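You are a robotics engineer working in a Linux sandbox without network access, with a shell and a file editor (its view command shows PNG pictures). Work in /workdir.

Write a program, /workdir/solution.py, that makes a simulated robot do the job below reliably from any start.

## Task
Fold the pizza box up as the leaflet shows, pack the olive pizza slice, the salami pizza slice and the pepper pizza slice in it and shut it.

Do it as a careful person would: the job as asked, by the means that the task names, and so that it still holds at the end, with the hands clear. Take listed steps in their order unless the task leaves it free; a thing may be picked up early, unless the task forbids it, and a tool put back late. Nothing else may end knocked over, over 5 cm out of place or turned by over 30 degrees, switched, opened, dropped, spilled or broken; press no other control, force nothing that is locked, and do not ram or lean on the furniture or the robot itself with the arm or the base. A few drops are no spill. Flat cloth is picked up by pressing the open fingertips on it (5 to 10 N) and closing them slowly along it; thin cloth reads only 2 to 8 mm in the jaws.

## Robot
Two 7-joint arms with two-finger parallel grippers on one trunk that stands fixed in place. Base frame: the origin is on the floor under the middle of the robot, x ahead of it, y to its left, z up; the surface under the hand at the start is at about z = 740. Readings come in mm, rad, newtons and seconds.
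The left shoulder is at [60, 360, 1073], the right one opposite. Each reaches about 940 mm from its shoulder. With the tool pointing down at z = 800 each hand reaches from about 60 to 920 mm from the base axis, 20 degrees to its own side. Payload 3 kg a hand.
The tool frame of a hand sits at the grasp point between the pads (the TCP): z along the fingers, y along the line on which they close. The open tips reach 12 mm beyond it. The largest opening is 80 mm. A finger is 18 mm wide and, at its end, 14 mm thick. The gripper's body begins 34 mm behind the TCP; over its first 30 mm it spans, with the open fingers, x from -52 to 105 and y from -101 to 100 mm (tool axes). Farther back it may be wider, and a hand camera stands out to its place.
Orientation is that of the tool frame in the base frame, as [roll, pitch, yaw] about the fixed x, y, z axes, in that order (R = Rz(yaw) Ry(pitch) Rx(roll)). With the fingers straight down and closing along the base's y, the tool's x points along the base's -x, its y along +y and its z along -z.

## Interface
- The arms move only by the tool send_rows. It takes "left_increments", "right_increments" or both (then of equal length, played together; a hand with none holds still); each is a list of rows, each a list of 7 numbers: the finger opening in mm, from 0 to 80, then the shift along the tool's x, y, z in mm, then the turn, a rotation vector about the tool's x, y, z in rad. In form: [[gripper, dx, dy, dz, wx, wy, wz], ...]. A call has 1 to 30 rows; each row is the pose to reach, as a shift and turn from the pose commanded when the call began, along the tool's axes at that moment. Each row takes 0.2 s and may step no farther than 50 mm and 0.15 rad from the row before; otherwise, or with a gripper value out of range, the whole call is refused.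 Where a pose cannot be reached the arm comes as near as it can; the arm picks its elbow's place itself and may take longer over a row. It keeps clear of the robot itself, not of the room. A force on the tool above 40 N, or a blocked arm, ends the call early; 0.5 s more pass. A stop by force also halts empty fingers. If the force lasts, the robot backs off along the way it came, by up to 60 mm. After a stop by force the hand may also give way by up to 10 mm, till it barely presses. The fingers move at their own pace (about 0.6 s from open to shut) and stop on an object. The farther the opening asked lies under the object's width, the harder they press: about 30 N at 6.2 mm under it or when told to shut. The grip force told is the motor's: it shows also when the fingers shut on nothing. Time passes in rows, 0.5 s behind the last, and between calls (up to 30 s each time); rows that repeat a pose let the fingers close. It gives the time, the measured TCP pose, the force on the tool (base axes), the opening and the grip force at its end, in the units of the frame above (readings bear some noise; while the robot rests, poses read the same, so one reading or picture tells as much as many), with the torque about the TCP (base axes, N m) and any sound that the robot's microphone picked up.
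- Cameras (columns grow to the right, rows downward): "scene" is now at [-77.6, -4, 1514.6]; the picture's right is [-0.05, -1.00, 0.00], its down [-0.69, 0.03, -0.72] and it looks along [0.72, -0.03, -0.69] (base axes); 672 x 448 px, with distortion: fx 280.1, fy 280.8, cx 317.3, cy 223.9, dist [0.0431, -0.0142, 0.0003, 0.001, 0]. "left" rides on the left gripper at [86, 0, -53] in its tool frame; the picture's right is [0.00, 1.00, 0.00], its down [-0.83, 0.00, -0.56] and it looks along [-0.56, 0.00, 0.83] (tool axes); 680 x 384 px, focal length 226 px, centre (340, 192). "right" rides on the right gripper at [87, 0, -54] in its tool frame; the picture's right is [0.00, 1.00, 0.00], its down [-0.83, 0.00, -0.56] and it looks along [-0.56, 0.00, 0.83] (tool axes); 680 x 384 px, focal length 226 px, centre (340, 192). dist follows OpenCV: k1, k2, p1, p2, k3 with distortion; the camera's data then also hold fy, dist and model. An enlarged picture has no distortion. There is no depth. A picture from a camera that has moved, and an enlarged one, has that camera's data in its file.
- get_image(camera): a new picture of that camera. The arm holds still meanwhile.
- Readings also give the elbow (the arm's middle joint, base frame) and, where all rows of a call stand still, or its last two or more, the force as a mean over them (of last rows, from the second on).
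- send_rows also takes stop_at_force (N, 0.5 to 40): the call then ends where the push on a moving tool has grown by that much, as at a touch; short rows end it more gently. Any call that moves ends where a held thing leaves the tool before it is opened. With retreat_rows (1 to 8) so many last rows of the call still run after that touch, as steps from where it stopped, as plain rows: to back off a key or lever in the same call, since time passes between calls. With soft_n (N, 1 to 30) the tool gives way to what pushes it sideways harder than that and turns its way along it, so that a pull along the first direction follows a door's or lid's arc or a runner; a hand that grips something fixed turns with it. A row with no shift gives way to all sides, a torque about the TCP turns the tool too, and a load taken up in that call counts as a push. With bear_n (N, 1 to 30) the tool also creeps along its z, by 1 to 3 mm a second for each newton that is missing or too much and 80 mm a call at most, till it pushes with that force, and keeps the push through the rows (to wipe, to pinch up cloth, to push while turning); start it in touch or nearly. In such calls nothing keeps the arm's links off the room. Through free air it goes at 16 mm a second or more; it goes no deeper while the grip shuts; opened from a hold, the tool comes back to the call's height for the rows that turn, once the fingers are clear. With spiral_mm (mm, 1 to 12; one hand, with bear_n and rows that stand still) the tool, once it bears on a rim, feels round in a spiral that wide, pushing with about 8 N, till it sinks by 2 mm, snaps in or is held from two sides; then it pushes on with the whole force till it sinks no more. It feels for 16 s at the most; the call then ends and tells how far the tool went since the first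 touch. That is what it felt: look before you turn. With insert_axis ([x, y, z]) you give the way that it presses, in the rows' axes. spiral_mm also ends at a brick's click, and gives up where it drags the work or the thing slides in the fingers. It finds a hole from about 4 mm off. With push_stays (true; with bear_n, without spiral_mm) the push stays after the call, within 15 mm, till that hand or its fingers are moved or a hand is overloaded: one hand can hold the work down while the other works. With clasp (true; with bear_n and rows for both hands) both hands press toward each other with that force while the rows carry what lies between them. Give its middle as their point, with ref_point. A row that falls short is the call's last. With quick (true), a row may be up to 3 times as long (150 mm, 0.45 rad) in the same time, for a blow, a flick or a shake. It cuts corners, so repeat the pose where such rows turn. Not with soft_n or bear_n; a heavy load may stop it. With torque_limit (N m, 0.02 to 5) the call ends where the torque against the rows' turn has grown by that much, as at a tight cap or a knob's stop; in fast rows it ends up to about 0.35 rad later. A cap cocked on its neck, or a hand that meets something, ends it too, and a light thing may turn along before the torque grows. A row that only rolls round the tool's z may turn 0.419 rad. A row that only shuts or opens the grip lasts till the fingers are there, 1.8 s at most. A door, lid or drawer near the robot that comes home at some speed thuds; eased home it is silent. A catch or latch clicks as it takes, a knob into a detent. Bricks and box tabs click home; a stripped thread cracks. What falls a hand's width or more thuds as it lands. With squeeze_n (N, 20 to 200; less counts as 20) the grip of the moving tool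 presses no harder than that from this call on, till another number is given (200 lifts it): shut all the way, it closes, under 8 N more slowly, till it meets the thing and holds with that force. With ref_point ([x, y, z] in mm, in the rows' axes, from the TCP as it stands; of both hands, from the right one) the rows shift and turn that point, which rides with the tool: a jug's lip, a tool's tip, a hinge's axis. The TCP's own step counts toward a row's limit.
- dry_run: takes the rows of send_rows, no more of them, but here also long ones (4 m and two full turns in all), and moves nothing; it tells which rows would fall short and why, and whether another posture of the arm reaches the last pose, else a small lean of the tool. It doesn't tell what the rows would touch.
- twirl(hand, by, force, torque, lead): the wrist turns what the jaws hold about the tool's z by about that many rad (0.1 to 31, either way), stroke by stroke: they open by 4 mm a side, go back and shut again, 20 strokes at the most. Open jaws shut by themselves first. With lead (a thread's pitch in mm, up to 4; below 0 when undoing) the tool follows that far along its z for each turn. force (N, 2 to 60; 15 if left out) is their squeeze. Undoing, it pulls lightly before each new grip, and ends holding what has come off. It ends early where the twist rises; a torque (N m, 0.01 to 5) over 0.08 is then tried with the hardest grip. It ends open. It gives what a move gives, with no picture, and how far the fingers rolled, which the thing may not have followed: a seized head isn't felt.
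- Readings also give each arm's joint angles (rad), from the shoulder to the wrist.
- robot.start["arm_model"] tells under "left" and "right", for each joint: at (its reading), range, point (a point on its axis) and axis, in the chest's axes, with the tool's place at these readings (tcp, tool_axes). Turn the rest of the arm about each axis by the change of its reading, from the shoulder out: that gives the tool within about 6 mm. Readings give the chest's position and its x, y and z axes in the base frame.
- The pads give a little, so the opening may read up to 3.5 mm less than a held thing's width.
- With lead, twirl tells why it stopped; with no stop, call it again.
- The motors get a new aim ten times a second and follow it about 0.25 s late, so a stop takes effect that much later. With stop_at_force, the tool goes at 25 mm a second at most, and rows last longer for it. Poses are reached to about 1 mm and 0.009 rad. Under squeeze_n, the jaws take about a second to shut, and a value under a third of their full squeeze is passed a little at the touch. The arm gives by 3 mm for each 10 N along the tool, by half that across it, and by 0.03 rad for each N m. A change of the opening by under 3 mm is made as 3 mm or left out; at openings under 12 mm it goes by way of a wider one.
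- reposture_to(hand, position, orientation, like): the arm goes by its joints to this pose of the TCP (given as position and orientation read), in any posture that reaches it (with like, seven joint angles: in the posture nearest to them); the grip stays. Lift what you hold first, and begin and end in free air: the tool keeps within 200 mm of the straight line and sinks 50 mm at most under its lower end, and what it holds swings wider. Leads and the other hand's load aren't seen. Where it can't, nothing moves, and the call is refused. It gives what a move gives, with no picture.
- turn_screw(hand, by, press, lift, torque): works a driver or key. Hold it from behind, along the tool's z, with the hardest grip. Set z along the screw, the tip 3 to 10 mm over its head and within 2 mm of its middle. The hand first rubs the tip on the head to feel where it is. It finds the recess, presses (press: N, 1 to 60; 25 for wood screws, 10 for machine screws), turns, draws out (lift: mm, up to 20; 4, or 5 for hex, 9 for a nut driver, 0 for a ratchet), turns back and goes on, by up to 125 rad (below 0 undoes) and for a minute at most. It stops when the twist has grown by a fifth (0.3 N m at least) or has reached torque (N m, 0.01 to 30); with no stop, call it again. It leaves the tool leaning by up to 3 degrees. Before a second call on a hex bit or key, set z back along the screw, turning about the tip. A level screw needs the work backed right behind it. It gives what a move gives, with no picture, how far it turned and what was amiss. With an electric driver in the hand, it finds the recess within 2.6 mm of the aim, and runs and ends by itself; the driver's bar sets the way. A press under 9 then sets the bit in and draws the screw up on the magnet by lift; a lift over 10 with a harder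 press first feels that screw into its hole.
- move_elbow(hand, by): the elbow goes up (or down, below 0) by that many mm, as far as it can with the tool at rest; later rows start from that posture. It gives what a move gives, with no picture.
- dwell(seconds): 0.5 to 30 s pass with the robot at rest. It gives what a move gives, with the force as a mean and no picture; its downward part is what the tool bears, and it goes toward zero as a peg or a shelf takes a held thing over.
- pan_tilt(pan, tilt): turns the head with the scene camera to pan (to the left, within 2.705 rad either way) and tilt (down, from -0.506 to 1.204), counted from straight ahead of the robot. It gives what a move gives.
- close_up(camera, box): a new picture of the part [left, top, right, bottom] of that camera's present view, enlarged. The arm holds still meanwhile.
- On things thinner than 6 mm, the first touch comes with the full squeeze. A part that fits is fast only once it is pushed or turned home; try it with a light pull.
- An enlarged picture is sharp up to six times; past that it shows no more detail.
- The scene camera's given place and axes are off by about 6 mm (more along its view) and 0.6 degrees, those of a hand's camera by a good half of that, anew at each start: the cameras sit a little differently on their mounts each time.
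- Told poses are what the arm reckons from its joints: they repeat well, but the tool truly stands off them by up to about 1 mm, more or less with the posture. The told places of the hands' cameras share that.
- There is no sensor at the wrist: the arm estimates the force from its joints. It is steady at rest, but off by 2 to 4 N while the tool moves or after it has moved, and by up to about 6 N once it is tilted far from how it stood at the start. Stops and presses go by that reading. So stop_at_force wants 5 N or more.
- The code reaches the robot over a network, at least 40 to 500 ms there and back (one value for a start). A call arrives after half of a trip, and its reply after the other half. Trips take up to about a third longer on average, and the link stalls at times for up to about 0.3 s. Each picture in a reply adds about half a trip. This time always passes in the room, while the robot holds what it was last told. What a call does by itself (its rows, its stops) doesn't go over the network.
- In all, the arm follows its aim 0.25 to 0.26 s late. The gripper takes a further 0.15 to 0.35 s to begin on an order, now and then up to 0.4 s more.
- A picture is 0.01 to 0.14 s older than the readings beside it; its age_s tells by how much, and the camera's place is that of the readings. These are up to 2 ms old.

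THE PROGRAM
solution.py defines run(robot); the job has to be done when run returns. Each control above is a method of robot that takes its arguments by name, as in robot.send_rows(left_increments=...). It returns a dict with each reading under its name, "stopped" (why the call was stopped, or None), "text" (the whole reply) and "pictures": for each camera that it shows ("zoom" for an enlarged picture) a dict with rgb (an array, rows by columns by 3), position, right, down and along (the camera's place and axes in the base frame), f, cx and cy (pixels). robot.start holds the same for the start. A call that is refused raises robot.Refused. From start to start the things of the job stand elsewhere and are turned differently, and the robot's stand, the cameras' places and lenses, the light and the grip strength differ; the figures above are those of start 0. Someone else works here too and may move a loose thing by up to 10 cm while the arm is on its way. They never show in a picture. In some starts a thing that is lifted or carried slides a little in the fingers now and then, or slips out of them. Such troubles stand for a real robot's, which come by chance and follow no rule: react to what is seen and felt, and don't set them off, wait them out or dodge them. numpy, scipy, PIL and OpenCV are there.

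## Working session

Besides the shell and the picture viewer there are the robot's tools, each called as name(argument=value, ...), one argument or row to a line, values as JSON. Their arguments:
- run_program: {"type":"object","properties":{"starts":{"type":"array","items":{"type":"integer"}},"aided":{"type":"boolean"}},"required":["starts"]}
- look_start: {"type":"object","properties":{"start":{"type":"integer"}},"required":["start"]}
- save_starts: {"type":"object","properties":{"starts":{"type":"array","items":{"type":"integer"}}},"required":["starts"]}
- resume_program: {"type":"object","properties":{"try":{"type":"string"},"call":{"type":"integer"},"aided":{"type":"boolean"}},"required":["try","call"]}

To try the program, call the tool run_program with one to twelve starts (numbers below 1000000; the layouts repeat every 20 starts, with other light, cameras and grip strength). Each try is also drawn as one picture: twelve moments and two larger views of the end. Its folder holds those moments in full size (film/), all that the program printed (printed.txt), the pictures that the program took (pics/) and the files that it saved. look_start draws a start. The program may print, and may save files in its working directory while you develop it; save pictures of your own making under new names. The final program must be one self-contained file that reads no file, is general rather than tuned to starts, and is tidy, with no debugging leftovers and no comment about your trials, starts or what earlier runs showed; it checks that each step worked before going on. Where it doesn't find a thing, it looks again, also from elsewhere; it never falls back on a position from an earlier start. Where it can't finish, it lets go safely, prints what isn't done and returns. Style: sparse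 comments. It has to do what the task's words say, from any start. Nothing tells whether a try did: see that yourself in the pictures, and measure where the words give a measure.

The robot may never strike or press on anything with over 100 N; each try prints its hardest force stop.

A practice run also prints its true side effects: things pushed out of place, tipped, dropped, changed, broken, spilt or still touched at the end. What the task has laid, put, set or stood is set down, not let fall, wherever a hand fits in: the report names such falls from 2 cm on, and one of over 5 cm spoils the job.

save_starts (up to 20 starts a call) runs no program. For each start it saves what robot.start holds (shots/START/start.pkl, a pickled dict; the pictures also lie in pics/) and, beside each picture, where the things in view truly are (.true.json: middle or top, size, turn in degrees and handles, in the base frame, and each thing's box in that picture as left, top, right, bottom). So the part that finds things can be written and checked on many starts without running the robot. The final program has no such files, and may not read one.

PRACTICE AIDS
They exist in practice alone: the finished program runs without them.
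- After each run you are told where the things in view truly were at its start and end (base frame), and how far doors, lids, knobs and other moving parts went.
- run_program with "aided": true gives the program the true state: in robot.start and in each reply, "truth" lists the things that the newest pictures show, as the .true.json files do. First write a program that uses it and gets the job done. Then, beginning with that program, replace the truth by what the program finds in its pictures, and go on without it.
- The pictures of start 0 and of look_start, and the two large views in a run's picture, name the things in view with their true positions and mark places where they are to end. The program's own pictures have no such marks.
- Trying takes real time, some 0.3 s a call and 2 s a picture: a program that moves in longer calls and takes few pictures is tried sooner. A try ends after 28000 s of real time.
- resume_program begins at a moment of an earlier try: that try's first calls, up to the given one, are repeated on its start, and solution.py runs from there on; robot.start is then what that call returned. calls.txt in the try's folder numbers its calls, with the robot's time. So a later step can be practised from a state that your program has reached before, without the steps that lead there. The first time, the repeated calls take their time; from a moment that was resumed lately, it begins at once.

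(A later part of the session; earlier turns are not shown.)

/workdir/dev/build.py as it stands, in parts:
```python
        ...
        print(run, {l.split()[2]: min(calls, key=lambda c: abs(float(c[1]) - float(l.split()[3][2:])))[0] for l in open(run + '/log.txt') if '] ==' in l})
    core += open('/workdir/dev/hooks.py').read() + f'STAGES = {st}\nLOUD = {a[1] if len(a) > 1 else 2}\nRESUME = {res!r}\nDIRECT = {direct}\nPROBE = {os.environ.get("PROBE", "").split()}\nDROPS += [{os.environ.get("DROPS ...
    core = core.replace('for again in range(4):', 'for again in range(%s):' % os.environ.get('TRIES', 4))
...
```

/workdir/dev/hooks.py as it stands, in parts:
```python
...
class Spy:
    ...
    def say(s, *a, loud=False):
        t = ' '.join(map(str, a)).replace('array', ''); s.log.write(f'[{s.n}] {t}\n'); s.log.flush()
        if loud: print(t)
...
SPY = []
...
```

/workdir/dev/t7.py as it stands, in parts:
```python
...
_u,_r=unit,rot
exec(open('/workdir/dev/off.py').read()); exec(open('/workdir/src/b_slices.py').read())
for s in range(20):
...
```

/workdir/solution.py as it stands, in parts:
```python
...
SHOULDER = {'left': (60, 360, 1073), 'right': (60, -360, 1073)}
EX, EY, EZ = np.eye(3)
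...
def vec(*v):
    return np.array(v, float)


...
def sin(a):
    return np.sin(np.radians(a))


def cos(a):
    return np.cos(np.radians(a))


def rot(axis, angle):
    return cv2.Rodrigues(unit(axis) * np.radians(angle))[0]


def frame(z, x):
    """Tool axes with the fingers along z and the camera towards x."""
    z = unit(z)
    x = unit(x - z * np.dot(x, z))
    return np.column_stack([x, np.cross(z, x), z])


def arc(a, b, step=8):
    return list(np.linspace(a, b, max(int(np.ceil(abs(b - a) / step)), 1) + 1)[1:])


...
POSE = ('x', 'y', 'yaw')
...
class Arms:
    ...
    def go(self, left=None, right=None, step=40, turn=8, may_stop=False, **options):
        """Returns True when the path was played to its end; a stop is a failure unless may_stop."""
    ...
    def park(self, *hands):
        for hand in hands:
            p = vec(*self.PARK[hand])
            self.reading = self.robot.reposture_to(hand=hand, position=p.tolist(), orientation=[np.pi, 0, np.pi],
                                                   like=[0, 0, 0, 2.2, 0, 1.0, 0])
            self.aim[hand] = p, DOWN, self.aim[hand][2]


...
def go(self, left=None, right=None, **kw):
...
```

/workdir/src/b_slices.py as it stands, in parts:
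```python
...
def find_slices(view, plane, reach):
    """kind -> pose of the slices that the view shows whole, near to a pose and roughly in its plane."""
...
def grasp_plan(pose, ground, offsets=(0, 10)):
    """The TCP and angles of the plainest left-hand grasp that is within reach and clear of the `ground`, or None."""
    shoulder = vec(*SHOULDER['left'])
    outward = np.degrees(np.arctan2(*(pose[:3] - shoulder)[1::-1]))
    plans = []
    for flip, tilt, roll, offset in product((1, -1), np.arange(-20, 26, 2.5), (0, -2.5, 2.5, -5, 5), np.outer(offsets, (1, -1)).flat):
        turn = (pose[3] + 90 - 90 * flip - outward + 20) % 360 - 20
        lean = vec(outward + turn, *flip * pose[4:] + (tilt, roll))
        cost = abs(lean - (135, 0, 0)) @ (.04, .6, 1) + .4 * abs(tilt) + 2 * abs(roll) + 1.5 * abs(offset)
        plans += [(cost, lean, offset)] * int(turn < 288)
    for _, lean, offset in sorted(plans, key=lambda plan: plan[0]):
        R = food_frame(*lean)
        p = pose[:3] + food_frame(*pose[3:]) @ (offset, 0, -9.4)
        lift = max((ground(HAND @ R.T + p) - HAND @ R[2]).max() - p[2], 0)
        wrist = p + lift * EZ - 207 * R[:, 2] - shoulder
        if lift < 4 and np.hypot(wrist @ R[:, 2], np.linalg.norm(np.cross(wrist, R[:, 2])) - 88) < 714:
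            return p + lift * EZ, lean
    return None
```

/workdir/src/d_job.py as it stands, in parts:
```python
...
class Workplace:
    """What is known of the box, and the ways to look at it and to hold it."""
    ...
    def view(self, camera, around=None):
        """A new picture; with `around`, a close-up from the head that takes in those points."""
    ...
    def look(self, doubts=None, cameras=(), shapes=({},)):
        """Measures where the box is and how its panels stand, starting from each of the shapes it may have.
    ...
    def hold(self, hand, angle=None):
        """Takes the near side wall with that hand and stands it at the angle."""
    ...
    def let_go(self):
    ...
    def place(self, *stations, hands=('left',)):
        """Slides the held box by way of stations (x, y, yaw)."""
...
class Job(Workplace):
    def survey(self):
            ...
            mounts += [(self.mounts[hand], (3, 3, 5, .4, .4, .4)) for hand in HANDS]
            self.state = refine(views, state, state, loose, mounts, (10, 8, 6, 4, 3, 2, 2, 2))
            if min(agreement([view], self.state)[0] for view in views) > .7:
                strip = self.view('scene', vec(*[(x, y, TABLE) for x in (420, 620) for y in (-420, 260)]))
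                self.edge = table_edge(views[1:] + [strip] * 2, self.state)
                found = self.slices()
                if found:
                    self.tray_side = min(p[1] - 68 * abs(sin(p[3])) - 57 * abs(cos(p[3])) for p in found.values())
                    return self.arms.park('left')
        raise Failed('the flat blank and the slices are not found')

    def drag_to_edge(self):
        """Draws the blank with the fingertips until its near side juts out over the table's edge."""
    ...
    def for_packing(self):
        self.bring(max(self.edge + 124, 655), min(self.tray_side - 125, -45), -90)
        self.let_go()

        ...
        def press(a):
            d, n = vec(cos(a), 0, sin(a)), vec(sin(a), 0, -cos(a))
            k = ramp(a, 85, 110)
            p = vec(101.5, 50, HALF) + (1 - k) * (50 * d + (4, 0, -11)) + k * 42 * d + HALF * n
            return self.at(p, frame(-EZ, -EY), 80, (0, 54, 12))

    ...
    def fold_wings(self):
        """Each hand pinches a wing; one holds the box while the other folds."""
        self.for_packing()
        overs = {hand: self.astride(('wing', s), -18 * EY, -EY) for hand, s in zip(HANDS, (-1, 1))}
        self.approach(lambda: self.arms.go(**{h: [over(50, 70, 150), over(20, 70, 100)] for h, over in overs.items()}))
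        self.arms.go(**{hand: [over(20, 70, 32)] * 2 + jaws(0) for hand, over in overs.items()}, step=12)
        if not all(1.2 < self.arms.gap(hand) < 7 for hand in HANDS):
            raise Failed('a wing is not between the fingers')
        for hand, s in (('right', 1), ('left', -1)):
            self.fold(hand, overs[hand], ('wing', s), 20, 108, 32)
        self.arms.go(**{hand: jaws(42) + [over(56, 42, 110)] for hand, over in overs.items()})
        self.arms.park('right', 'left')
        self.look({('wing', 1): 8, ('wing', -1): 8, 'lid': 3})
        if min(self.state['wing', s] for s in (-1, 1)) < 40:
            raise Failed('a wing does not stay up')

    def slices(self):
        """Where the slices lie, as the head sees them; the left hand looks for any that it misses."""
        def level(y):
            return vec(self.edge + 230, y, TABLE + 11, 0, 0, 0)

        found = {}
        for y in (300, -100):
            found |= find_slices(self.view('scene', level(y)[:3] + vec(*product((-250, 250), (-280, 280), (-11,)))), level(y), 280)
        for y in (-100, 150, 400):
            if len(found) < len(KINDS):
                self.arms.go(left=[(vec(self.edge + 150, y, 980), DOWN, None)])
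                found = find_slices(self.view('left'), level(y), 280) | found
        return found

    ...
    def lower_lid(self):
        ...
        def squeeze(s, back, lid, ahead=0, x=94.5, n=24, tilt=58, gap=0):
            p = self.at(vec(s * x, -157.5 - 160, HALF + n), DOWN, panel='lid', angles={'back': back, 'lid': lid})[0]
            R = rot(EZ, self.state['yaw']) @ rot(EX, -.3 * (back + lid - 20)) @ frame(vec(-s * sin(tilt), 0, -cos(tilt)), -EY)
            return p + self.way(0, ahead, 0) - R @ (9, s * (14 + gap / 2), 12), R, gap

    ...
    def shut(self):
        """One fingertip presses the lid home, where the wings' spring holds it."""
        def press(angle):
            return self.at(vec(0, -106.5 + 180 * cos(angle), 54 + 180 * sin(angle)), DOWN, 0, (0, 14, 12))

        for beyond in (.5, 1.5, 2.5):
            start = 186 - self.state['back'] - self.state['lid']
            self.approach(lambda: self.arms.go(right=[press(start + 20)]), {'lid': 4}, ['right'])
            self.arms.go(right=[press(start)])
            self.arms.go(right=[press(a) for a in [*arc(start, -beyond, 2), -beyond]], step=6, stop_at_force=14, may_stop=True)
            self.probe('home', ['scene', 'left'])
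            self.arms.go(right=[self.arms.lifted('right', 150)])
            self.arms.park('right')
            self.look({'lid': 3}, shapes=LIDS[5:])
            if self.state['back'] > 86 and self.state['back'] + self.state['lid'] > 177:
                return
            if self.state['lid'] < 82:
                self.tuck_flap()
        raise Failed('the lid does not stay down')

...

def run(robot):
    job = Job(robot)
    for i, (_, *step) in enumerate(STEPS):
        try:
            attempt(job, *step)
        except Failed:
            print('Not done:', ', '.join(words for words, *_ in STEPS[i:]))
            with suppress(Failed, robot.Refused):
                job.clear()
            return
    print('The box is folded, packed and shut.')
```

```bash
cd /workdir && python3 - <<'E'
p='src/d_job.py'; s=open(p).read()
a='''            self.for_packing()
            self.arms.park('left')
            self.look()
'''
assert s.count(a)==1
s=s.replace(a,'''            self.arms.park('left')
            self.look()
            self.for_packing()
''')
open(p,'w').write(s)
p='dev/hooks.py'; s=open(p).read()
s=s.replace("def run(robot):",'''RNG = np.random.default_rng(3)
def jolt():
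    a = RNG.uniform(0, 360); return RNG.uniform(60, 100) * vec(cos(a), sin(a))
def fake(self):
    if FAKE and not self.holder:
        d = jolt(); self.state['x'] += d[0]; self.state['y'] += d[1]; self.state['yaw'] += RNG.uniform(-12, 12); SPY[0].say('FAKE', sys._getframe(2).f_code.co_name, d, loud=True)
_ap, _de, _tk, _pk = Workplace.approach, Job.drag_to_edge, Job.take, Job.pack
def approach(self, *a, **k): fake(self); return _ap(self, *a, **k)
def drag_to_edge(self):
    if not SPY[0].__dict__.get('dragged'): SPY[0].dragged = 1; fake(self)
    return _de(self)
def take(self, kind, found):
    if FAKE: d = jolt(); d[0] = -abs(d[0]); found[kind][:2] += d; found[kind][3] += RNG.uniform(-25, 25); SPY[0].say('FAKE take', d, loud=True)
    return _tk(self, kind, found)
def pack(self):
    global FAKE
    if FAKE and not SPY[0].__dict__.get('shoved'):
        SPY[0].shoved = 1; FAKE = 0; old = {k: self.state[k] for k in POSE}; sh = SHOULDER['left']; SHOULDER['left'] = (-500, 360, 1073)
        self.hold('left'); SHOULDER['left'] = sh; self.place((old['x'] + 88, old['y'] - 45, old['yaw'] + 10)); self.let_go(); self.state.update(old); SPY[0].say('SHOVED', loud=True)
        self.look(); self.for_packing(); FAKE = 1
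    return _pk(self)
Workplace.approach, Job.drag_to_edge, Job.take = approach, drag_to_edge, take
STEPS = [(w, pack if f is _pk else f, *r) for w, f, *r in STEPS]
def run(robot):''')
open(p,'w').write(s)
p='dev/build.py'; s=open(p).read()
s=s.replace('DROPS += [','FAKE = {os.environ.get("FAKE", 0)}\\nDROPS += [')
open(p,'w').write(s)
E
FAKE=1 python3 dev/build.py ":+" 1; tail -8 solution.py
```

```text
        robot.say(f'== {name} t={job.arms.reading["time_s"]:.0f} n={robot.n}' + (f' edge={job.edge} tray={job.tray_side:.0f}' if name == 'survey' else ''), loud=LOUD > 1 or name == STAGES[-1])
STAGES = ['survey', 'fold_near_side', 'fold_far_side', 'fold_front_ears', 'raise_front', 'roll_front', 'fold_back_ears', 'raise_lid', 'fold_flap', 'fold_wings', 'pack', 'lower_lid', 'shut']
LOUD = 1
RESUME = None
DIRECT = False
PROBE = []
FAKE = 1
DROPS += []
```

run_program(
  starts=[413,415],
  aided=true,
)

```text
start 413: the program ran to its end; ended at 770 s after 317 calls; force stops 0; side effects: none; picture: runs/085_start413/film.png
truly, at the start (base frame, mm): pizza box middle [705.0, -113.0, 741.0], turned 173.0 degrees; olive pizza slice middle [647.0, 225.0, 753.0], turned -98.0 degrees; pizza box inside top [705.0, -115.0, 743.0], turned 173.0 degrees; salami pizza slice middle [731.0, 218.0, 753.0], turned -95.0 degrees; pepper pizza slice middle [814.0, 210.0, 753.0], turned -92.0 degrees; pizza tray middle [731.0, 218.0, 745.0], turned -95.0 degrees; pizza box right side middle [579.0, -99.0, 741.0], turned to 0.0 degrees (shut 90.0, open 0.0); pizza box right back ear middle [564.0, -230.0, 741.0], turned to 0.0 degrees (shut 90.0, open 0.0); pizza box back wall middle [690.0, -245.0, 741.0], turned to -0.0 degrees (shut 90.0, open 0.0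); pizza box right front ear middle [594.0, 33.0, 741.0], turned to -0.0 degrees (shut 90.0, open 0.0); pizza box inner wall middle [727.0, 75.0, 741.0], turned to 0.0 degrees (shut 90.0, open 0.0); pizza box right lid wing middle [558.0, -361.0, 741.0], turned to 0.0 degrees (shut 90.0, open 0.0); pizza box front wall middle [720.0, 18.0, 741.0], turned to -0.0 degrees (shut 90.0, open 0.0); pizza box wall top middle [724.0, 47.0, 741.0], turned to -0.0 degrees (shut 90.0, open 0.0); pizza box lid middle [675.0, -371.0, 741.0], turned to 0.0 degrees (shut 90.0, open 0.0); pizza box left side middle [831.0, -128.0, 741.0], turned to 0.0 degrees (shut 90.0, open 0.0)
truly, at the end (base frame, mm): pizza box middle [690.0, -47.0, 741.0], turned 90.0 degrees; olive pizza slice middle [633.0, -50.0, 752.0], turned -90.0 degrees; salami pizza slice middle [722.0, -89.0, 752.0], turned 0.0 degrees; pepper pizza slice middle [723.0, -9.0, 752.0], turned 0.0 degrees; pizza tray middle [731.0, 218.0, 745.0], turned -95.0 degrees; pizza box right back ear middle [587.0, 26.0, 767.0], turned to 90.0 degrees (shut 90.0, open 0.0); pizza box left lid wing middle [688.0, -145.0, 772.0], turned to 87.8 degrees (shut 90.0, open 0.0)
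truly, parts that move: pizza box right side turns from 90 (shut) to 0 (open) degrees: 0 at the start, 0 to 90.1 on the way, 89.2 at the end; pizza box right back ear turns from 90 (shut) to 0 (open) degrees: 0 at the start, -0.2 to 151.1 on the way, 90 at the end; pizza box back wall turns from 90 (shut) to 0 (open) degrees: -0 at the start, -4 to 90.5 on the way, 90.5 at the end; pizza box right front ear turns from 90 (shut) to 0 (open) degrees: -0 at the start, -0.2 to 146.2 on the way, 89.6 at the end; pizza box inner wall turns from 90 (shut) to 0 (open) degrees: 0 at the start, 0 to 103.4 on the way, 91.4 at the end; pizza box right lid wing turns from 90 (shut) to 0 (open) degrees: 0 at the start, 0 to 94.6 on the way, 87.8 at the end; pizza box front wall turns from 90 (shut) to 0 (open) degrees: -0 at the start, -1.5 to 90.9 on the way, 89.4 at the end; pizza box wall top turns from 90 (shut) to 0 (open) degrees: -0 at the start, -0 to 96.9 on the way, 87.8 at the end
FAKE fold_near_side [59.7 35.6]
L1 drag_to_edge d=(-1.0,-2.2,0.2) tilt=0 ok=1.00 moved=73
FAKE hold [-55.5 -31.5]
L13 approach d=(1.1,-1.0,0.1) tilt=0 ok=0.96 moved=66
FAKE hold [-65.8   8.7]
L18 approach d=(1.2,-2.0,-0.3) tilt=0 ok=0.98 moved=69
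FAKE fold_wings [57.2 49.6]
L26 approach d=(1.5,-1.4,-0.6) tilt=0 ok=0.85 moved=73
SHOVED
L30 pack d=(1.3,-1.9,-0.7) tilt=0 ok=0.90 moved=105
FAKE take [-75.7  35.2]
FAKE take [-68.7 -19.4]
FAKE take [-23.8 -67.7]
pack: the pepper slice is not where it can be taken
FAIL1 n=252 ([655.0, -46.0, 741.0], 90.0, 0) [('o', ([  2., -59.,  12.]), -90.0, 0), ('s', ([40., 30., 12.]), 0.0, 0), ('p', ([-257.,  157.,   13.]), -92.0, 0)]
FAKE take [-70.9 -11.9]
FAKE lower_lid [ 64.8 -52.5]
L42 approach d=(1.2,-1.3,0.0) tilt=0 ok=0.89 moved=84
FAKE shut [  8.9 -60.6]
L45 approach d=(0.7,-1.4,-0.4) tilt=0 ok=0.90 moved=63 wn=94/87
== shut t=769 n=317

start 415: the program ran to its end; ended at 754 s after 314 calls; force stops 0; side effects: none; picture: runs/085_start415/film.png
truly, at the start (base frame, mm): pizza box middle [637.0, -25.0, 741.0], turned 180.0 degrees; olive pizza slice middle [870.0, 259.0, 753.0], turned 64.0 degrees; pizza box inside top [637.0, -26.0, 743.0], turned 180.0 degrees; salami pizza slice middle [792.0, 292.0, 753.0], turned 67.0 degrees; pepper pizza slice middle [715.0, 324.0, 753.0], turned 70.0 degrees; pizza box back wall middle [636.0, -157.0, 741.0], turned to -0.0 degrees (shut 90.0, open 0.0); pizza box right back ear middle [509.0, -156.0, 741.0], turned to 0.0 degrees (shut 90.0, open 0.0); pizza box right side middle [509.0, -24.0, 741.0], turned to -0.0 degrees (shut 90.0, open 0.0); pizza box lid middle [636.0, -284.0, 741.0], turned to 0.0 degrees (shut 90.0, open 0.0); pizza box left back ear middle [763.0, -157.0, 741.0], turned to 0.0 degrees (shut 90.0, open 0.0); pizza box right lid wing middle [519.0, -287.0, 741.0], turned to 0.0 degrees (shut 90.0, open 0.0); pizza box left side middle [764.0, -25.0, 741.0], turned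 to 0.0 degrees (shut 90.0, open 0.0); pizza box front wall middle [637.0, 108.0, 741.0], turned to -0.0 degrees (shut 90.0, open 0.0); pizza box right front ear middle [510.0, 108.0, 741.0], turned to -0.0 degrees (shut 90.0, open 0.0); pizza box left lid wing middle [753.0, -288.0, 741.0], turned to 0.0 degrees (shut 90.0, open 0.0); pizza box wall top middle [637.0, 137.0, 741.0], turned to -0.0 degrees (shut 90.0, open 0.0)
truly, at the end (base frame, mm): pizza box middle [686.0, -44.0, 741.0], turned 90.0 degrees; olive pizza slice middle [629.0, -47.0, 752.0], turned 90.0 degrees; salami pizza slice middle [722.0, -84.0, 752.0], turned -180.0 degrees; pepper pizza slice middle [721.0, -4.0, 752.0], turned -180.0 degrees; pizza box right back ear middle [583.0, 29.0, 767.0], turned to 90.0 degrees (shut 90.0, open 0.0); pizza tray middle [792.0, 292.0, 745.0], turned 67.0 degrees; pizza box right lid wing middle [685.0, 54.0, 771.0], turned to 87.8 degrees (shut 90.0, open 0.0); pizza box right side middle [686.0, 58.0, 767.0], turned to 89.2 degrees (shut 90.0, open 0.0)
truly, parts that move: pizza box back wall turns from 90 (shut) to 0 (open) degrees: -0 at the start, -3.9 to 90.1 on the way, 90.1 at the end; pizza box right back ear turns from 90 (shut) to 0 (open) degrees: 0 at the start, 0 to 151.1 on the way, 90 at the end; pizza box right side turns from 90 (shut) to 0 (open) degrees: -0 at the start, -0 to 90 on the way, 89.2 at the end; pizza box lid turns from 90 (shut) to 0 (open) degrees: 0 at the start, -2.1 to 90 on the way, 90 at the end; pizza box left back ear turns from 90 (shut) to 0 (open) degrees: 0 at the start, -33.8 to 151.1 on the way, 90 at the end; pizza box right lid wing turns from 90 (shut) to 0 (open) degrees: 0 at the start, 0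 to 94.8 on the way, 87.8 at the end; pizza box left side turns from 90 (shut) to 0 (open) degrees: 0 at the start, 0 to 150.2 on the way, 89.2 at the end; pizza box front wall turns from 90 (shut) to 0 (open) degrees: -0 at the start, -0.5 to 90.6 on the way, 89.4 at the end
FAKE fold_near_side [59.7 35.6]
L1 drag_to_edge d=(-0.9,-0.8,-0.1) tilt=0 ok=0.99 moved=73
FAKE hold [-55.5 -31.5]
L11 approach d=(1.4,-0.4,0.1) tilt=0 ok=0.98 moved=67
FAKE hold [-65.8   8.7]
L16 approach d=(1.4,-0.8,0.0) tilt=0 ok=0.98 moved=69
FAKE fold_wings [57.2 49.6]
L24 approach d=(-0.2,-0.3,0.3) tilt=0 ok=0.87 moved=75
SHOVED
L28 pack d=(0.9,-0.6,0.2) tilt=0 ok=0.86 moved=103
FAKE take [-75.7  35.2]
FAKE take [-68.7 -19.4]
pack: the salami slice is not where it can be taken
FAIL1 n=223 ([654.0, -45.0, 741.0], 90.0, 0) [('o', ([  3., -59.,  12.]), 90.0, 0), ('s', ([-336.,  139.,   13.]), 67.0, 0), ('p', ([-368.,   62.,   13.]), 70.0, 0)]
FAKE take [-23.8 -67.7]
FAKE take [-70.9 -11.9]
FAKE lower_lid [ 64.8 -52.5]
L40 approach d=(1.0,0.3,0.4) tilt=0 ok=0.88 moved=84
FAKE shut [  8.9 -60.6]
L43 approach d=(0.8,-0.7,0.2) tilt=0 ok=0.87 moved=63 wn=93/87
== shut t=754 n=314
```

```bash
cd /workdir && sed -n '/def take/,/def lower_lid/p' solution.py
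```

```text
    def take(self, kind, found):
        """Grips a slice lightly across its width and lifts it. One that can only be held by an end is first drawn nearer."""
        for _ in range(3):
            p, lean = self.hover(kind, found)
            R = food_frame(*lean)
            self.laid.pop(kind, None)
            self.arms.go(left=[(p, R, OPENING)] * 2, step=12)
            self.grip_lightly()
            if self.plan(kind, found) or abs(self.local(p)[:2]).max() < 160:
                self.taken_from = p, lean
                return self.hoist(p[2] - TABLE + 15, LOW if self.inside(found[kind]) else HIGH + abs(found[kind][4]))
            shift = 60 * R[:, 1] * (1, 1, 0) * np.sign(R[:, 1] @ (SHOULDER['left'] - p))
            self.arms.go(left=[(p + shift + EZ, R, None)] + jaws(OPENING) + [(p + shift + 110 * EZ, R, None)], step=12)
            found[kind][:3] += shift
        raise Failed(f'the {kind} slice does not come within reach')

    def hoist(self, *heights):
        self.arms.go(left=[(vec(*self.arms.aim['left'][0][:2], TABLE + z), None, None) for z in heights], step=15)

    def swing(self, p, lean, gap=None, **options):
        """Takes the left hand there with its camera passing on the left, as the wrist can turn."""
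        start, R, _ = self.arms.aim['left']
        camera = (np.degrees(np.arctan2(R[1, 0], R[0, 0])) + 50) % 360 - 50
        far = np.linalg.norm(p - start) > 100
        halfway = (start + p) / 2 + far * unit(SHOULDER['left'] - p) * (30, 30, 0)
        halfway[2] = max(start[2], p[2])
        path = [(halfway, food_frame((camera + lean[0]) / 2), gap)] * int(far or abs(camera - lean[0]) > 60)
        self.arms.go(left=path + [(p, food_frame(*lean), gap)], **options)

    def spot(self, x, y, turn):
        return vec(*self.point(x, y, 11), (self.state['yaw'] + turn - 45) % 180 + 45, 0, 0)

    def slide(self):
        """How far the held slice has slid along the fingers, by its end as the hand's camera sees it."""
        view, (p, R) = self.view('left'), self.arms.pose('left')
        across, along = (food_colours(view, points @ R.T + p, 1.25)[2]
                         for points in (grid(range(13), range(-22, 23), 0), grid(range(12, 90), range(-18, 19), 14)))
        end = 12 + np.argmin(np.append(along.mean(1) > .3, False))
        if across.any(0).mean() < .72 or end < 24:
            self.taken_from = None
            raise Failed('a slice has slipped out of the fingers')
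        return np.clip(end - 52, -22, 22) * R[:, 0]

    def lay(self, place):
        """Carries the held slice end first over the wall, goes on so low that it cannot fall far and sets it down."""
        def carry(*station):
            pose = self.spot(*station)
            self.swing(vec(*pose[:2], self.arms.aim['left'][0][2]), pose[3:], step=30, turn=6)

        def enter():
            if self.local(self.arms.aim['left'][0])[0] < -130:
                carry(-165, 25, 0)
            p, R, _ = self.arms.aim['left']
            self.arms.go(left=[(self.point(x, 25, z), frame(-EZ, R[:, 0]), None)
                               for x, z in ((-38, p[2] - TABLE), (-24, LOW))], step=30, turn=6)
            self.slide()
            carry(*place)

        for _ in range(3):
            enter()
            shift, slide = self.look(cameras=['left']), self.slide()
            if shift < 10:
                p = vec(*(self.spot(*place)[:3] - slide)[:2], TABLE + 21)
                self.arms.go(left=[(p + height * EZ, None, None) for height in (40, 0, 0)], step=8)
                self.taken_from = None
                self.arms.go(left=jaws(55) + [(p + 30 * EZ, None, 55)], step=8)
                return self.hoist(150)
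            self.hoist(HIGH)
        raise Failed('the box does not stay in place')

    def inside(self, pose):
        return (abs(self.local(slice_corners(pose)) + (0, 2, 0)) < (102, 102, 48)).all()

    def pack(self):
        """One slice goes across the back of the box, the other two side by side in front of it.

        One that has fallen into the box is taken up again and laid, if the fingers have room.
        """
        def spots(kind):
            return [p for p in SPOTS if not any(overlap(self.spot(*p), found[k], 5) for k in packed if k != kind)]

        for _ in range(7):
            self.arms.park('left')
            self.look()
            self.for_packing()
            found = {kind: self.spot(*place) for kind, place in self.laid.items()} | self.slices()
            packed = [kind for kind in found if self.inside(found[kind])]
            loose = [kind for kind in KINDS if kind in found and
                     (kind not in packed or kind not in self.laid and self.plan(kind, found, (0, 10, 20, 30)))]
            if not loose:
                if len(packed) < len(KINDS):
                    raise Failed('a slice is not found')
                return
            kind = loose[0] if spots(loose[0]) else max(packed, key=lambda k: len(spots(k)))
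            free = spots(kind)
            if not free:
                raise Failed('there is no room in the box')
            self.take(kind, found)
            self.lay(free[0])
            self.laid[kind] = free[0]
        raise Failed('the slices do not stay in the box')

    def lower_lid(self):
```

```bash
cd /workdir && python3 - <<'E'
def edit(p, *pairs):
    s=open(p).read()
    for a,b in pairs:
        assert s.count(a)==1,(s.count(a),a); s=s.replace(a,b)
    open(p,'w').write(s)
edit('src/b_slices.py', ('''    for flip, tilt, roll, offset in product((1, -1), np.arange(-20, 26, 2.5), (0, -2.5, 2.5, -5, 5), np.outer(offsets, (1, -1)).flat):
''','''    for flip, tilt, roll, offset in product((1, -1), np.arange(-20, 26, 2.5), (0, -2.5, 2.5, -5, 5),
                                            np.outer(offsets, (1, -1)).flat):
'''))
edit('src/d_job.py', ('''            found |= find_slices(self.view('scene', level(y)[:3] + vec(*product((-250, 250), (-280, 280), (-11,)))), level(y), 280)
''','''            corners = level(y)[:3] + vec(*product((-250, 250), (-280, 280), (-11,)))
            found |= find_slices(self.view('scene', corners), level(y), 280)
'''), ('''"""Grips a slice lightly across its width and lifts it. One that can only be held by an end is first drawn nearer."""''',
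'''"""Grips a slice lightly across its width and lifts it; one that is almost out of reach is first drawn nearer."""'''),
('''            R = rot(EZ, self.state['yaw']) @ rot(EX, -.3 * (back + lid - 20)) @ frame(vec(-s * sin(tilt), 0, -cos(tilt)), -EY)
''','''            R = frame(vec(-s * sin(tilt), 0, -cos(tilt)), -EY)
            R = rot(EZ, self.state['yaw']) @ rot(EX, -.3 * (back + lid - 20)) @ R
'''), ('''            self.arms.go(right=[press(a) for a in [*arc(start, -beyond, 2), -beyond]], step=6, stop_at_force=14, may_stop=True)
''','''            path = [press(a) for a in [*arc(start, -beyond, 2), -beyond]]
            self.arms.go(right=path, step=6, stop_at_force=14, may_stop=True)
'''))
E
python3 dev/build.py final && awk 'length>125{print FNR": "length}' solution.py; cp solution.py bak/final086.py; rm -rf bak/src086; cp -r src bak/src086; md5sum solution.py
```

```text
3c0ba345ff4dca5197b149344fcc3ada  solution.py
```

run_program(
  starts=[14212,15313,16414,17515,18616,19717],
)

```text
start 14212: the program ran to its end; ended at 651 s after 304 calls; force stops 1, the hardest at 40 N; side effects: none; picture: runs/086_start14212/film.png
truly, at the start (base frame, mm): pizza box middle [678.0, -199.0, 741.0], turned 171.0 degrees; olive pizza slice middle [778.0, 232.0, 753.0], turned 103.0 degrees; pizza box inside top [678.0, -200.0, 743.0], turned 171.0 degrees; salami pizza slice middle [697.0, 208.0, 753.0], turned 106.0 degrees; pepper pizza slice middle [616.0, 185.0, 753.0], turned 109.0 degrees; pizza box right side middle [552.0, -179.0, 741.0], turned to 0.0 degrees (shut 90.0, open 0.0); pizza box right back ear middle [532.0, -309.0, 741.0], turned to 0.0 degrees (shut 90.0, open 0.0); pizza box right front ear middle [573.0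, -48.0, 741.0], turned to -0.0 degrees (shut 90.0, open 0.0); pizza box back wall middle [657.0, -329.0, 741.0], turned to -0.0 degrees (shut 90.0, open 0.0); pizza tray middle [697.0, 208.0, 745.0], turned 106.0 degrees; pizza box front wall middle [699.0, -68.0, 741.0], turned to -0.0 degrees (shut 90.0, open 0.0); pizza box wall top middle [703.0, -39.0, 741.0], turned to -0.0 degrees (shut 90.0, open 0.0); pizza box inner wall middle [707.0, -11.0, 741.0], turned to 0.0 degrees (shut 90.0, open 0.0); pizza box right lid wing middle [521.0, -440.0, 741.0], turned to 0.0 degrees (shut 90.0, open 0.0); pizza box left side middle [804.0, -218.0, 741.0], turned to 0.0 degrees (shut 90.0, open 0.0); pizza box lid middle [638.0, -455.0, 741.0], turned to 0.0 degrees (shut 90.0, open 0.0)
truly, at the end (base frame, mm): pizza box middle [686.0, -45.0, 741.0], turned 91.0 degrees; olive pizza slice middle [626.0, -48.0, 752.0], turned 91.0 degrees; salami pizza slice middle [716.0, -86.0, 752.0], turned -179.0 degrees; pepper pizza slice middle [715.0, -6.0, 752.0], turned -180.0 degrees; pizza tray middle [697.0, 208.0, 745.0], turned 106.0 degrees; pizza box right back ear middle [582.0, 28.0, 767.0], turned to 90.0 degrees (shut 90.0, open 0.0); tea towel middle [382.0, 700.0, 853.0], its own corners [[496.0, 867.0, 851.0], [491.0, 865.0, 853.0], [493.0, 858.0, 854.0], [492.0, 853.0, 856.0]], 26% lying open; pizza box right lid wing middle [684.0, 53.0, 772.0], turned to 87.8 degrees (shut 90.0, open 0.0); pizza box right side middle [685.0, 57.0, 767.0], turned to 89.2 degrees (shut 90.0, open 0.0); pizza box left lid wing middle [686.0, -142.0, 772.0], turned to 87.8 degrees (shut 90.0, open 0.0)
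truly, parts that move: pizza box right side turns from 90 (shut) to 0 (open) degrees: 0 at the start, 0 to 90.1 on the way, 89.2 at the end; pizza box right back ear turns from 90 (shut) to 0 (open) degrees: 0 at the start, 0 to 151 on the way, 90 at the end; pizza box right front ear turns from 90 (shut) to 0 (open) degrees: -0 at the start, -0.5 to 146 on the way, 89.6 at the end; pizza box back wall turns from 90 (shut) to 0 (open) degrees: -0 at the start, -4.1 to 90.5 on the way, 90.5 at the end; pizza box front wall turns from 90 (shut) to 0 (open) degrees: -0 at the start, -0.7 to 91 on the way, 89.4 at the end; pizza box wall top turns from 90 (shut) to 0 (open) degrees: -0 at the start, -0 to 97 on the way, 89.3 at the end; pizza box inner wall turns from 90 (shut) to 0 (open) degrees: 0 at the start, 0 to 103.5 on the way, 89.9 at the end; pizza box right lid wing turns from 90 (shut) to 0 (open) degrees: 0 at the start, 0 to 94.3 on the way, 87.8 at the end
pack: stopped in row 7 (left hand): the force on the tool passed its limit at 40 N (the readings are from after the stop); the commanded pose is now the measured one
The box is folded, packed and shut.

start 15313: the program ran to its end; ended at 573 s after 263 calls; force stops 0; side effects: none; picture: runs/086_start15313/film.png
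truly, at the start (base frame, mm): pizza box middle [705.0, -113.0, 741.0], turned 173.0 degrees; olive pizza slice middle [647.0, 225.0, 753.0], turned -98.0 degrees; pizza box inside top [705.0, -115.0, 743.0], turned 173.0 degrees; salami pizza slice middle [731.0, 218.0, 753.0], turned -95.0 degrees; pepper pizza slice middle [814.0, 210.0, 753.0], turned -92.0 degrees; pizza box back wall middle [690.0, -245.0, 741.0], turned to -0.0 degrees (shut 90.0, open 0.0); pizza box right back ear middle [564.0, -230.0, 741.0], turned to 0.0 degrees (shut 90.0, open 0.0); pizza box right side middle [579.0, -99.0, 741.0], turned to 0.0 degrees (shut 90.0, open 0.0); pizza box lid middle [675.0, -371.0, 741.0], turned to 0.0 degrees (shut 90.0, open 0.0); pizza box right lid wing middle [558.0, -361.0, 741.0], turned to 0.0 degrees (shut 90.0, open 0.0); pizza box left back ear middle [816.0, -259.0, 741.0], turned to 0.0 degrees (shut 90.0, open 0.0); pizza box left side middle [831.0, -128.0, 741.0], turned to 0.0 degrees (shut 90.0, open 0.0); pizza box left lid wing middle [791.0, -388.0, 741.0], turned to 0.0 degrees (shut 90.0, open 0.0); pizza box front wall middle [720.0, 18.0, 741.0], turned to -0.0 degrees (shut 90.0, open 0.0); pizza tray middle [731.0, 218.0, 745.0], turned -95.0 degrees; pizza box right front ear middle [594.0, 33.0, 741.0], turned to -0.0 degrees (shut 90.0, open 0.0)
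truly, at the end (base frame, mm): pizza box middle [691.0, -43.0, 741.0], turned 91.0 degrees; olive pizza slice middle [633.0, -47.0, 752.0], turned -89.0 degrees; salami pizza slice middle [727.0, -83.0, 752.0], turned 1.0 degrees; pepper pizza slice middle [724.0, -3.0, 752.0], turned 1.0 degrees; pizza tray middle [737.0, 217.0, 745.0], turned -95.0 degrees; pizza box right back ear middle [587.0, 29.0, 767.0], turned to 90.0 degrees (shut 90.0, open 0.0); pizza box right lid wing middle [689.0, 55.0, 772.0], turned to 87.8 degrees (shut 90.0, open 0.0)
truly, parts that move: pizza box back wall turns from 90 (shut) to 0 (open) degrees: -0 at the start, -4 to 90.4 on the way, 90.4 at the end; pizza box right back ear turns from 90 (shut) to 0 (open) degrees: 0 at the start, -0.2 to 150 on the way, 90 at the end; pizza box right side turns from 90 (shut) to 0 (open) degrees: 0 at the start, 0 to 89.5 on the way, 89.2 at the end; pizza box lid turns from 90 (shut) to 0 (open) degrees: 0 at the start, -2.2 to 89.6 on the way, 89.6 at the end; pizza box right lid wing turns from 90 (shut) to 0 (open) degrees: 0 at the start, 0 to 95.6 on the way, 87.8 at the end; pizza box left back ear turns from 90 (shut) to 0 (open) degrees: 0 at the start, -31.6 to 151.2 on the way, 90 at the end; pizza box left side turns from 90 (shut) to 0 (open) degrees: 0 at the start, 0 to 149.6 on the way, 89.9 at the end; pizza box left lid wing turns from 90 (shut) to 0 (open) degrees: 0 at the start, 0 to 96 on the way, 87.9 at the end
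The box is folded, packed and shut.

start 16414: the program ran to its end; ended at 624 s after 300 calls; force stops 0; side effects: none; picture: runs/086_start16414/film.png
truly, at the start (base frame, mm): pizza box middle [655.0, -6.0, 741.0], turned 171.0 degrees; olive pizza slice middle [616.0, 348.0, 753.0], turned -99.0 degrees; pizza box inside top [655.0, -8.0, 743.0], turned 171.0 degrees; salami pizza slice middle [700.0, 339.0, 753.0], turned -96.0 degrees; pepper pizza slice middle [783.0, 331.0, 753.0], turned -93.0 degrees; pizza box right back ear middle [510.0, -118.0, 741.0], turned to 0.0 degrees (shut 90.0, open 0.0); pizza box back wall middle [635.0, -137.0, 741.0], turned to -0.0 degrees (shut 90.0, open 0.0); pizza tray middle [700.0, 339.0, 745.0], turned -96.0 degrees; pizza box right side middle [529.0, 13.0, 741.0], turned to 0.0 degrees (shut 90.0, open 0.0); pizza box right lid wing middle [500.0, -249.0, 741.0], turned to 0.0 degrees (shut 90.0, open 0.0); pizza box lid middle [616.0, -263.0, 741.0], turned to 0.0 degrees (shut 90.0, open 0.0); pizza box right front ear middle [549.0, 144.0, 741.0], turned to -0.0 degrees (shut 90.0, open 0.0); pizza box left back ear middle [761.0, -155.0, 741.0], turned to 0.0 degrees (shut 90.0, open 0.0); pizza box inner wall middle [684.0, 181.0, 741.0], turned to 0.0 degrees (shut 90.0, open 0.0); pizza box wall top middle [679.0, 153.0, 741.0], turned to -0.0 degrees (shut 90.0, open 0.0); pizza box left lid wing middle [732.0, -284.0, 741.0], turned to 0.0 degrees (shut 90.0, open 0.0)
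truly, at the end (base frame, mm): pizza box middle [689.0, -45.0, 741.0], turned 90.0 degrees; olive pizza slice middle [630.0, -49.0, 752.0], turned -90.0 degrees; salami pizza slice middle [720.0, -86.0, 752.0], turned 0.0 degrees; pepper pizza slice middle [714.0, -6.0, 752.0], turned 0.0 degrees; pizza tray middle [700.0, 339.0, 745.0], turned -96.0 degrees; pizza box right back ear middle [586.0, 28.0, 767.0], turned to 90.0 degrees (shut 90.0, open 0.0)
truly, parts that move: pizza box right back ear turns from 90 (shut) to 0 (open) degrees: 0 at the start, 0 to 150.6 on the way, 90 at the end; pizza box back wall turns from 90 (shut) to 0 (open) degrees: -0 at the start, -3.9 to 90.5 on the way, 90.5 at the end; pizza box right side turns from 90 (shut) to 0 (open) degrees: 0 at the start, 0 to 90 on the way, 89.2 at the end; pizza box right lid wing turns from 90 (shut) to 0 (open) degrees: 0 at the start, 0 to 94 on the way, 87.8 at the end; pizza box lid turns from 90 (shut) to 0 (open) degrees: 0 at the start, -2.1 to 89.8 on the way, 89.8 at the end; pizza box right front ear turns from 90 (shut) to 0 (open) degrees: -0 at the start, -0.3 to 146.4 on the way, 89.6 at the end; pizza box left back ear turns from 90 (shut) to 0 (open) degrees: 0 at the start, -32.5 to 151.4 on the way, 90 at the end; pizza box inner wall turns from 90 (shut) to 0 (open) degrees: 0 at the start, 0 to 103.6 on the way, 91.2 at the end
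pack: a slice has slipped out of the fingers
The box is folded, packed and shut.

start 17515: the program ran to its end; ended at 554 s after 255 calls; force stops 0; side effects: none; picture: runs/086_start17515/film.png
truly, at the start (base frame, mm): pizza box middle [637.0, -25.0, 741.0], turned 180.0 degrees; olive pizza slice middle [870.0, 259.0, 753.0], turned 64.0 degrees; pizza box inside top [637.0, -26.0, 743.0], turned 180.0 degrees; salami pizza slice middle [792.0, 292.0, 753.0], turned 67.0 degrees; pepper pizza slice middle [715.0, 324.0, 753.0], turned 70.0 degrees; pizza box back wall middle [636.0, -157.0, 741.0], turned to -0.0 degrees (shut 90.0, open 0.0); pizza box right back ear middle [509.0, -156.0, 741.0], turned to 0.0 degrees (shut 90.0, open 0.0); pizza box lid middle [636.0, -284.0, 741.0], turned to 0.0 degrees (shut 90.0, open 0.0); pizza box right side middle [509.0, -24.0, 741.0], turned to -0.0 degrees (shut 90.0, open 0.0); pizza box right lid wing middle [519.0, -287.0, 741.0], turned to 0.0 degrees (shut 90.0, open 0.0); pizza box left back ear middle [763.0, -157.0, 741.0], turned to 0.0 degrees (shut 90.0, open 0.0); pizza box inner wall middle [637.0, 165.0, 741.0], turned to 0.0 degrees (shut 90.0, open 0.0); pizza box left lid wing middle [753.0, -288.0, 741.0], turned to 0.0 degrees (shut 90.0, open 0.0); pizza box left side middle [764.0, -25.0, 741.0], turned to 0.0 degrees (shut 90.0, open 0.0); pizza tray middle [792.0, 292.0, 745.0], turned 67.0 degrees; pizza box wall top middle [637.0, 137.0, 741.0], turned to -0.0 degrees (shut 90.0, open 0.0)
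truly, at the end (base frame, mm): pizza box middle [691.0, -44.0, 741.0], turned 90.0 degrees; olive pizza slice middle [632.0, -46.0, 752.0], turned 90.0 degrees; salami pizza slice middle [724.0, -84.0, 752.0], turned 180.0 degrees; pepper pizza slice middle [722.0, -5.0, 752.0], turned 180.0 degrees; pizza box right back ear middle [588.0, 30.0, 767.0], turned to 90.0 degrees (shut 90.0, open 0.0); pizza tray middle [792.0, 292.0, 745.0], turned 67.0 degrees
truly, parts that move: pizza box back wall turns from 90 (shut) to 0 (open) degrees: -0 at the start, -3.9 to 90.4 on the way, 90.4 at the end; pizza box right back ear turns from 90 (shut) to 0 (open) degrees: 0 at the start, 0 to 150.8 on the way, 90 at the end; pizza box lid turns from 90 (shut) to 0 (open) degrees: 0 at the start, -2 to 89.9 on the way, 89.9 at the end; pizza box right side turns from 90 (shut) to 0 (open) degrees: -0 at the start, -0 to 89.8 on the way, 89.2 at the end; pizza box right lid wing turns from 90 (shut) to 0 (open) degrees: 0 at the start, 0 to 94.8 on the way, 87.8 at the end; pizza box left back ear turns from 90 (shut) to 0 (open) degrees: 0 at the start, -32.9 to 151.3 on the way, 90 at the end; pizza box inner wall turns from 90 (shut) to 0 (open) degrees: 0 at the start, 0 to 103.8 on the way, 91.2 at the end; pizza box left lid wing turns from 90 (shut) to 0 (open) degrees: 0 at the start, 0 to 93.8 on the way, 87.8 at the end
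The box is folded, packed and shut.

start 18616: the program ran to its end; ended at 583 s after 269 calls; force stops 0; side effects: none; picture: runs/086_start18616/film.png
truly, at the start (base frame, mm): pizza box middle [724.0, -25.0, 741.0], turned -178.0 degrees; olive pizza slice middle [699.0, 365.0, 753.0], turned -129.0 degrees; pizza box inside top [724.0, -26.0, 743.0], turned -178.0 degrees; salami pizza slice middle [768.0, 316.0, 753.0], turned -126.0 degrees; pepper pizza slice middle [836.0, 267.0, 753.0], turned -123.0 degrees; pizza box back wall middle [730.0, -157.0, 741.0], turned to -0.0 degrees (shut 90.0, open 0.0); pizza box right back ear middle [603.0, -162.0, 741.0], turned to 0.0 degrees (shut 90.0, open 0.0); pizza box right side middle [597.0, -30.0, 741.0], turned to 0.0 degrees (shut 90.0, open 0.0); pizza box lid middle [735.0, -284.0, 741.0], turned to 0.0 degrees (shut 90.0, open 0.0); pizza box right lid wing middle [618.0, -292.0, 741.0], turned to 0.0 degrees (shut 90.0, open 0.0); pizza box left back ear middle [856.0, -151.0, 741.0], turned to 0.0 degrees (shut 90.0, open 0.0); pizza box left side middle [851.0, -20.0, 741.0], turned to 0.0 degrees (shut 90.0, open 0.0); pizza box left lid wing middle [852.0, -283.0, 741.0], turned to 0.0 degrees (shut 90.0, open 0.0); pizza box front wall middle [719.0, 107.0, 741.0], turned to -0.0 degrees (shut 90.0, open 0.0); pizza box right front ear middle [592.0, 102.0, 741.0], turned to -0.0 degrees (shut 90.0, open 0.0); pizza box lid flap middle [740.0, -406.0, 741.0], turned to 0.0 degrees (shut 90.0, open 0.0)
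truly, at the end (base frame, mm): pizza box middle [713.0, -45.0, 741.0], turned 90.0 degrees; olive pizza slice middle [656.0, -49.0, 752.0], turned -91.0 degrees; pizza box inside top [712.0, -45.0, 743.0], turned 90.0 degrees; salami pizza slice middle [744.0, -87.0, 752.0], turned -1.0 degrees; pepper pizza slice middle [748.0, -6.0, 752.0], turned -1.0 degrees; pizza tray middle [768.0, 316.0, 745.0], turned -126.0 degrees; pizza box right back ear middle [611.0, 29.0, 767.0], turned to 90.0 degrees (shut 90.0, open 0.0)
truly, parts that move: pizza box back wall turns from 90 (shut) to 0 (open) degrees: -0 at the start, -3.7 to 90.5 on the way, 90.5 at the end; pizza box right back ear turns from 90 (shut) to 0 (open) degrees: 0 at the start, 0 to 150.3 on the way, 90 at the end; pizza box right side turns from 90 (shut) to 0 (open) degrees: 0 at the start, 0 to 89.7 on the way, 89.2 at the end; pizza box lid turns from 90 (shut) to 0 (open) degrees: 0 at the start, -2.2 to 89.5 on the way, 89.5 at the end; pizza box right lid wing turns from 90 (shut) to 0 (open) degrees: 0 at the start, 0 to 94.6 on the way, 87.8 at the end; pizza box left back ear turns from 90 (shut) to 0 (open) degrees: 0 at the start, -31 to 151.4 on the way, 90 at the end; pizza box left side turns from 90 (shut) to 0 (open) degrees: 0 at the start, 0 to 149.4 on the way, 89.2 at the end; pizza box left lid wing turns from 90 (shut) to 0 (open) degrees: 0 at the start, 0 to 94.6 on the way, 87.8 at the end
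The box is folded, packed and shut.

start 19717: the program ran to its end; ended at 557 s after 248 calls; force stops 0; side effects: none; picture: runs/086_start19717/film.png
truly, at the start (base frame, mm): pizza box middle [706.0, 4.0, 741.0], turned -175.0 degrees; olive pizza slice middle [743.0, 393.0, 753.0], turned -142.0 degrees; pizza box inside top [706.0, 2.0, 743.0], turned -175.0 degrees; salami pizza slice middle [798.0, 329.0, 753.0], turned -139.0 degrees; pepper pizza slice middle [853.0, 266.0, 753.0], turned -136.0 degrees; pizza box right side middle [580.0, -7.0, 741.0], turned to 0.0 degrees (shut 90.0, open 0.0); pizza box right back ear middle [591.0, -138.0, 741.0], turned to 0.0 degrees (shut 90.0, open 0.0); pizza box right front ear middle [568.0, 125.0, 741.0], turned to -0.0 degrees (shut 90.0, open 0.0); pizza box inner wall middle [690.0, 193.0, 741.0], turned to 0.0 degrees (shut 90.0, open 0.0); pizza box wall top middle [692.0, 165.0, 741.0], turned to -0.0 degrees (shut 90.0, open 0.0); pizza tray middle [798.0, 329.0, 745.0], turned -139.0 degrees; tea towel middle [432.0, 800.0, 853.0], its own corners [[546.0, 967.0, 851.0], [541.0, 965.0, 853.0], [542.0, 958.0, 854.0], [542.0, 954.0, 856.0]], 26% lying open; pizza box front wall middle [695.0, 136.0, 741.0], turned to -0.0 degrees (shut 90.0, open 0.0); pizza box right lid wing middle [613.0, -268.0, 741.0], turned to 0.0 degrees (shut 90.0, open 0.0)
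truly, at the end (base frame, mm): pizza box middle [711.0, -44.0, 741.0], turned 91.0 degrees; olive pizza slice middle [654.0, -47.0, 752.0], turned 91.0 degrees; salami pizza slice middle [745.0, -84.0, 752.0], turned -179.0 degrees; pepper pizza slice middle [744.0, -4.0, 752.0], turned -180.0 degrees; pizza box right back ear middle [607.0, 28.0, 767.0], turned to 90.0 degrees (shut 90.0, open 0.0); pizza tray middle [798.0, 329.0, 745.0], turned -139.0 degrees
truly, parts that move: pizza box right side turns from 90 (shut) to 0 (open) degrees: 0 at the start, 0 to 90.1 on the way, 89.2 at the end; pizza box right back ear turns from 90 (shut) to 0 (open) degrees: 0 at the start, 0 to 150.1 on the way, 90 at the end; pizza box right front ear turns from 90 (shut) to 0 (open) degrees: -0 at the start, -0.6 to 145.8 on the way, 89.6 at the end; pizza box inner wall turns from 90 (shut) to 0 (open) degrees: 0 at the start, 0 to 103.6 on the way, 89.7 at the end; pizza box wall top turns from 90 (shut) to 0 (open) degrees: -0 at the start, -0 to 96.6 on the way, 89.5 at the end; pizza box front wall turns from 90 (shut) to 0 (open) degrees: -0 at the start, -1.5 to 91 on the way, 89.4 at the end; pizza box right lid wing turns from 90 (shut) to 0 (open) degrees: 0 at the start, 0 to 95.2 on the way, 87.8 at the end; pizza box lid flap turns from 90 (shut) to 0 (open) degrees: 0 at the start, -0.2 to 172 on the way, 98.8 at the end
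The box is folded, packed and shut.
```

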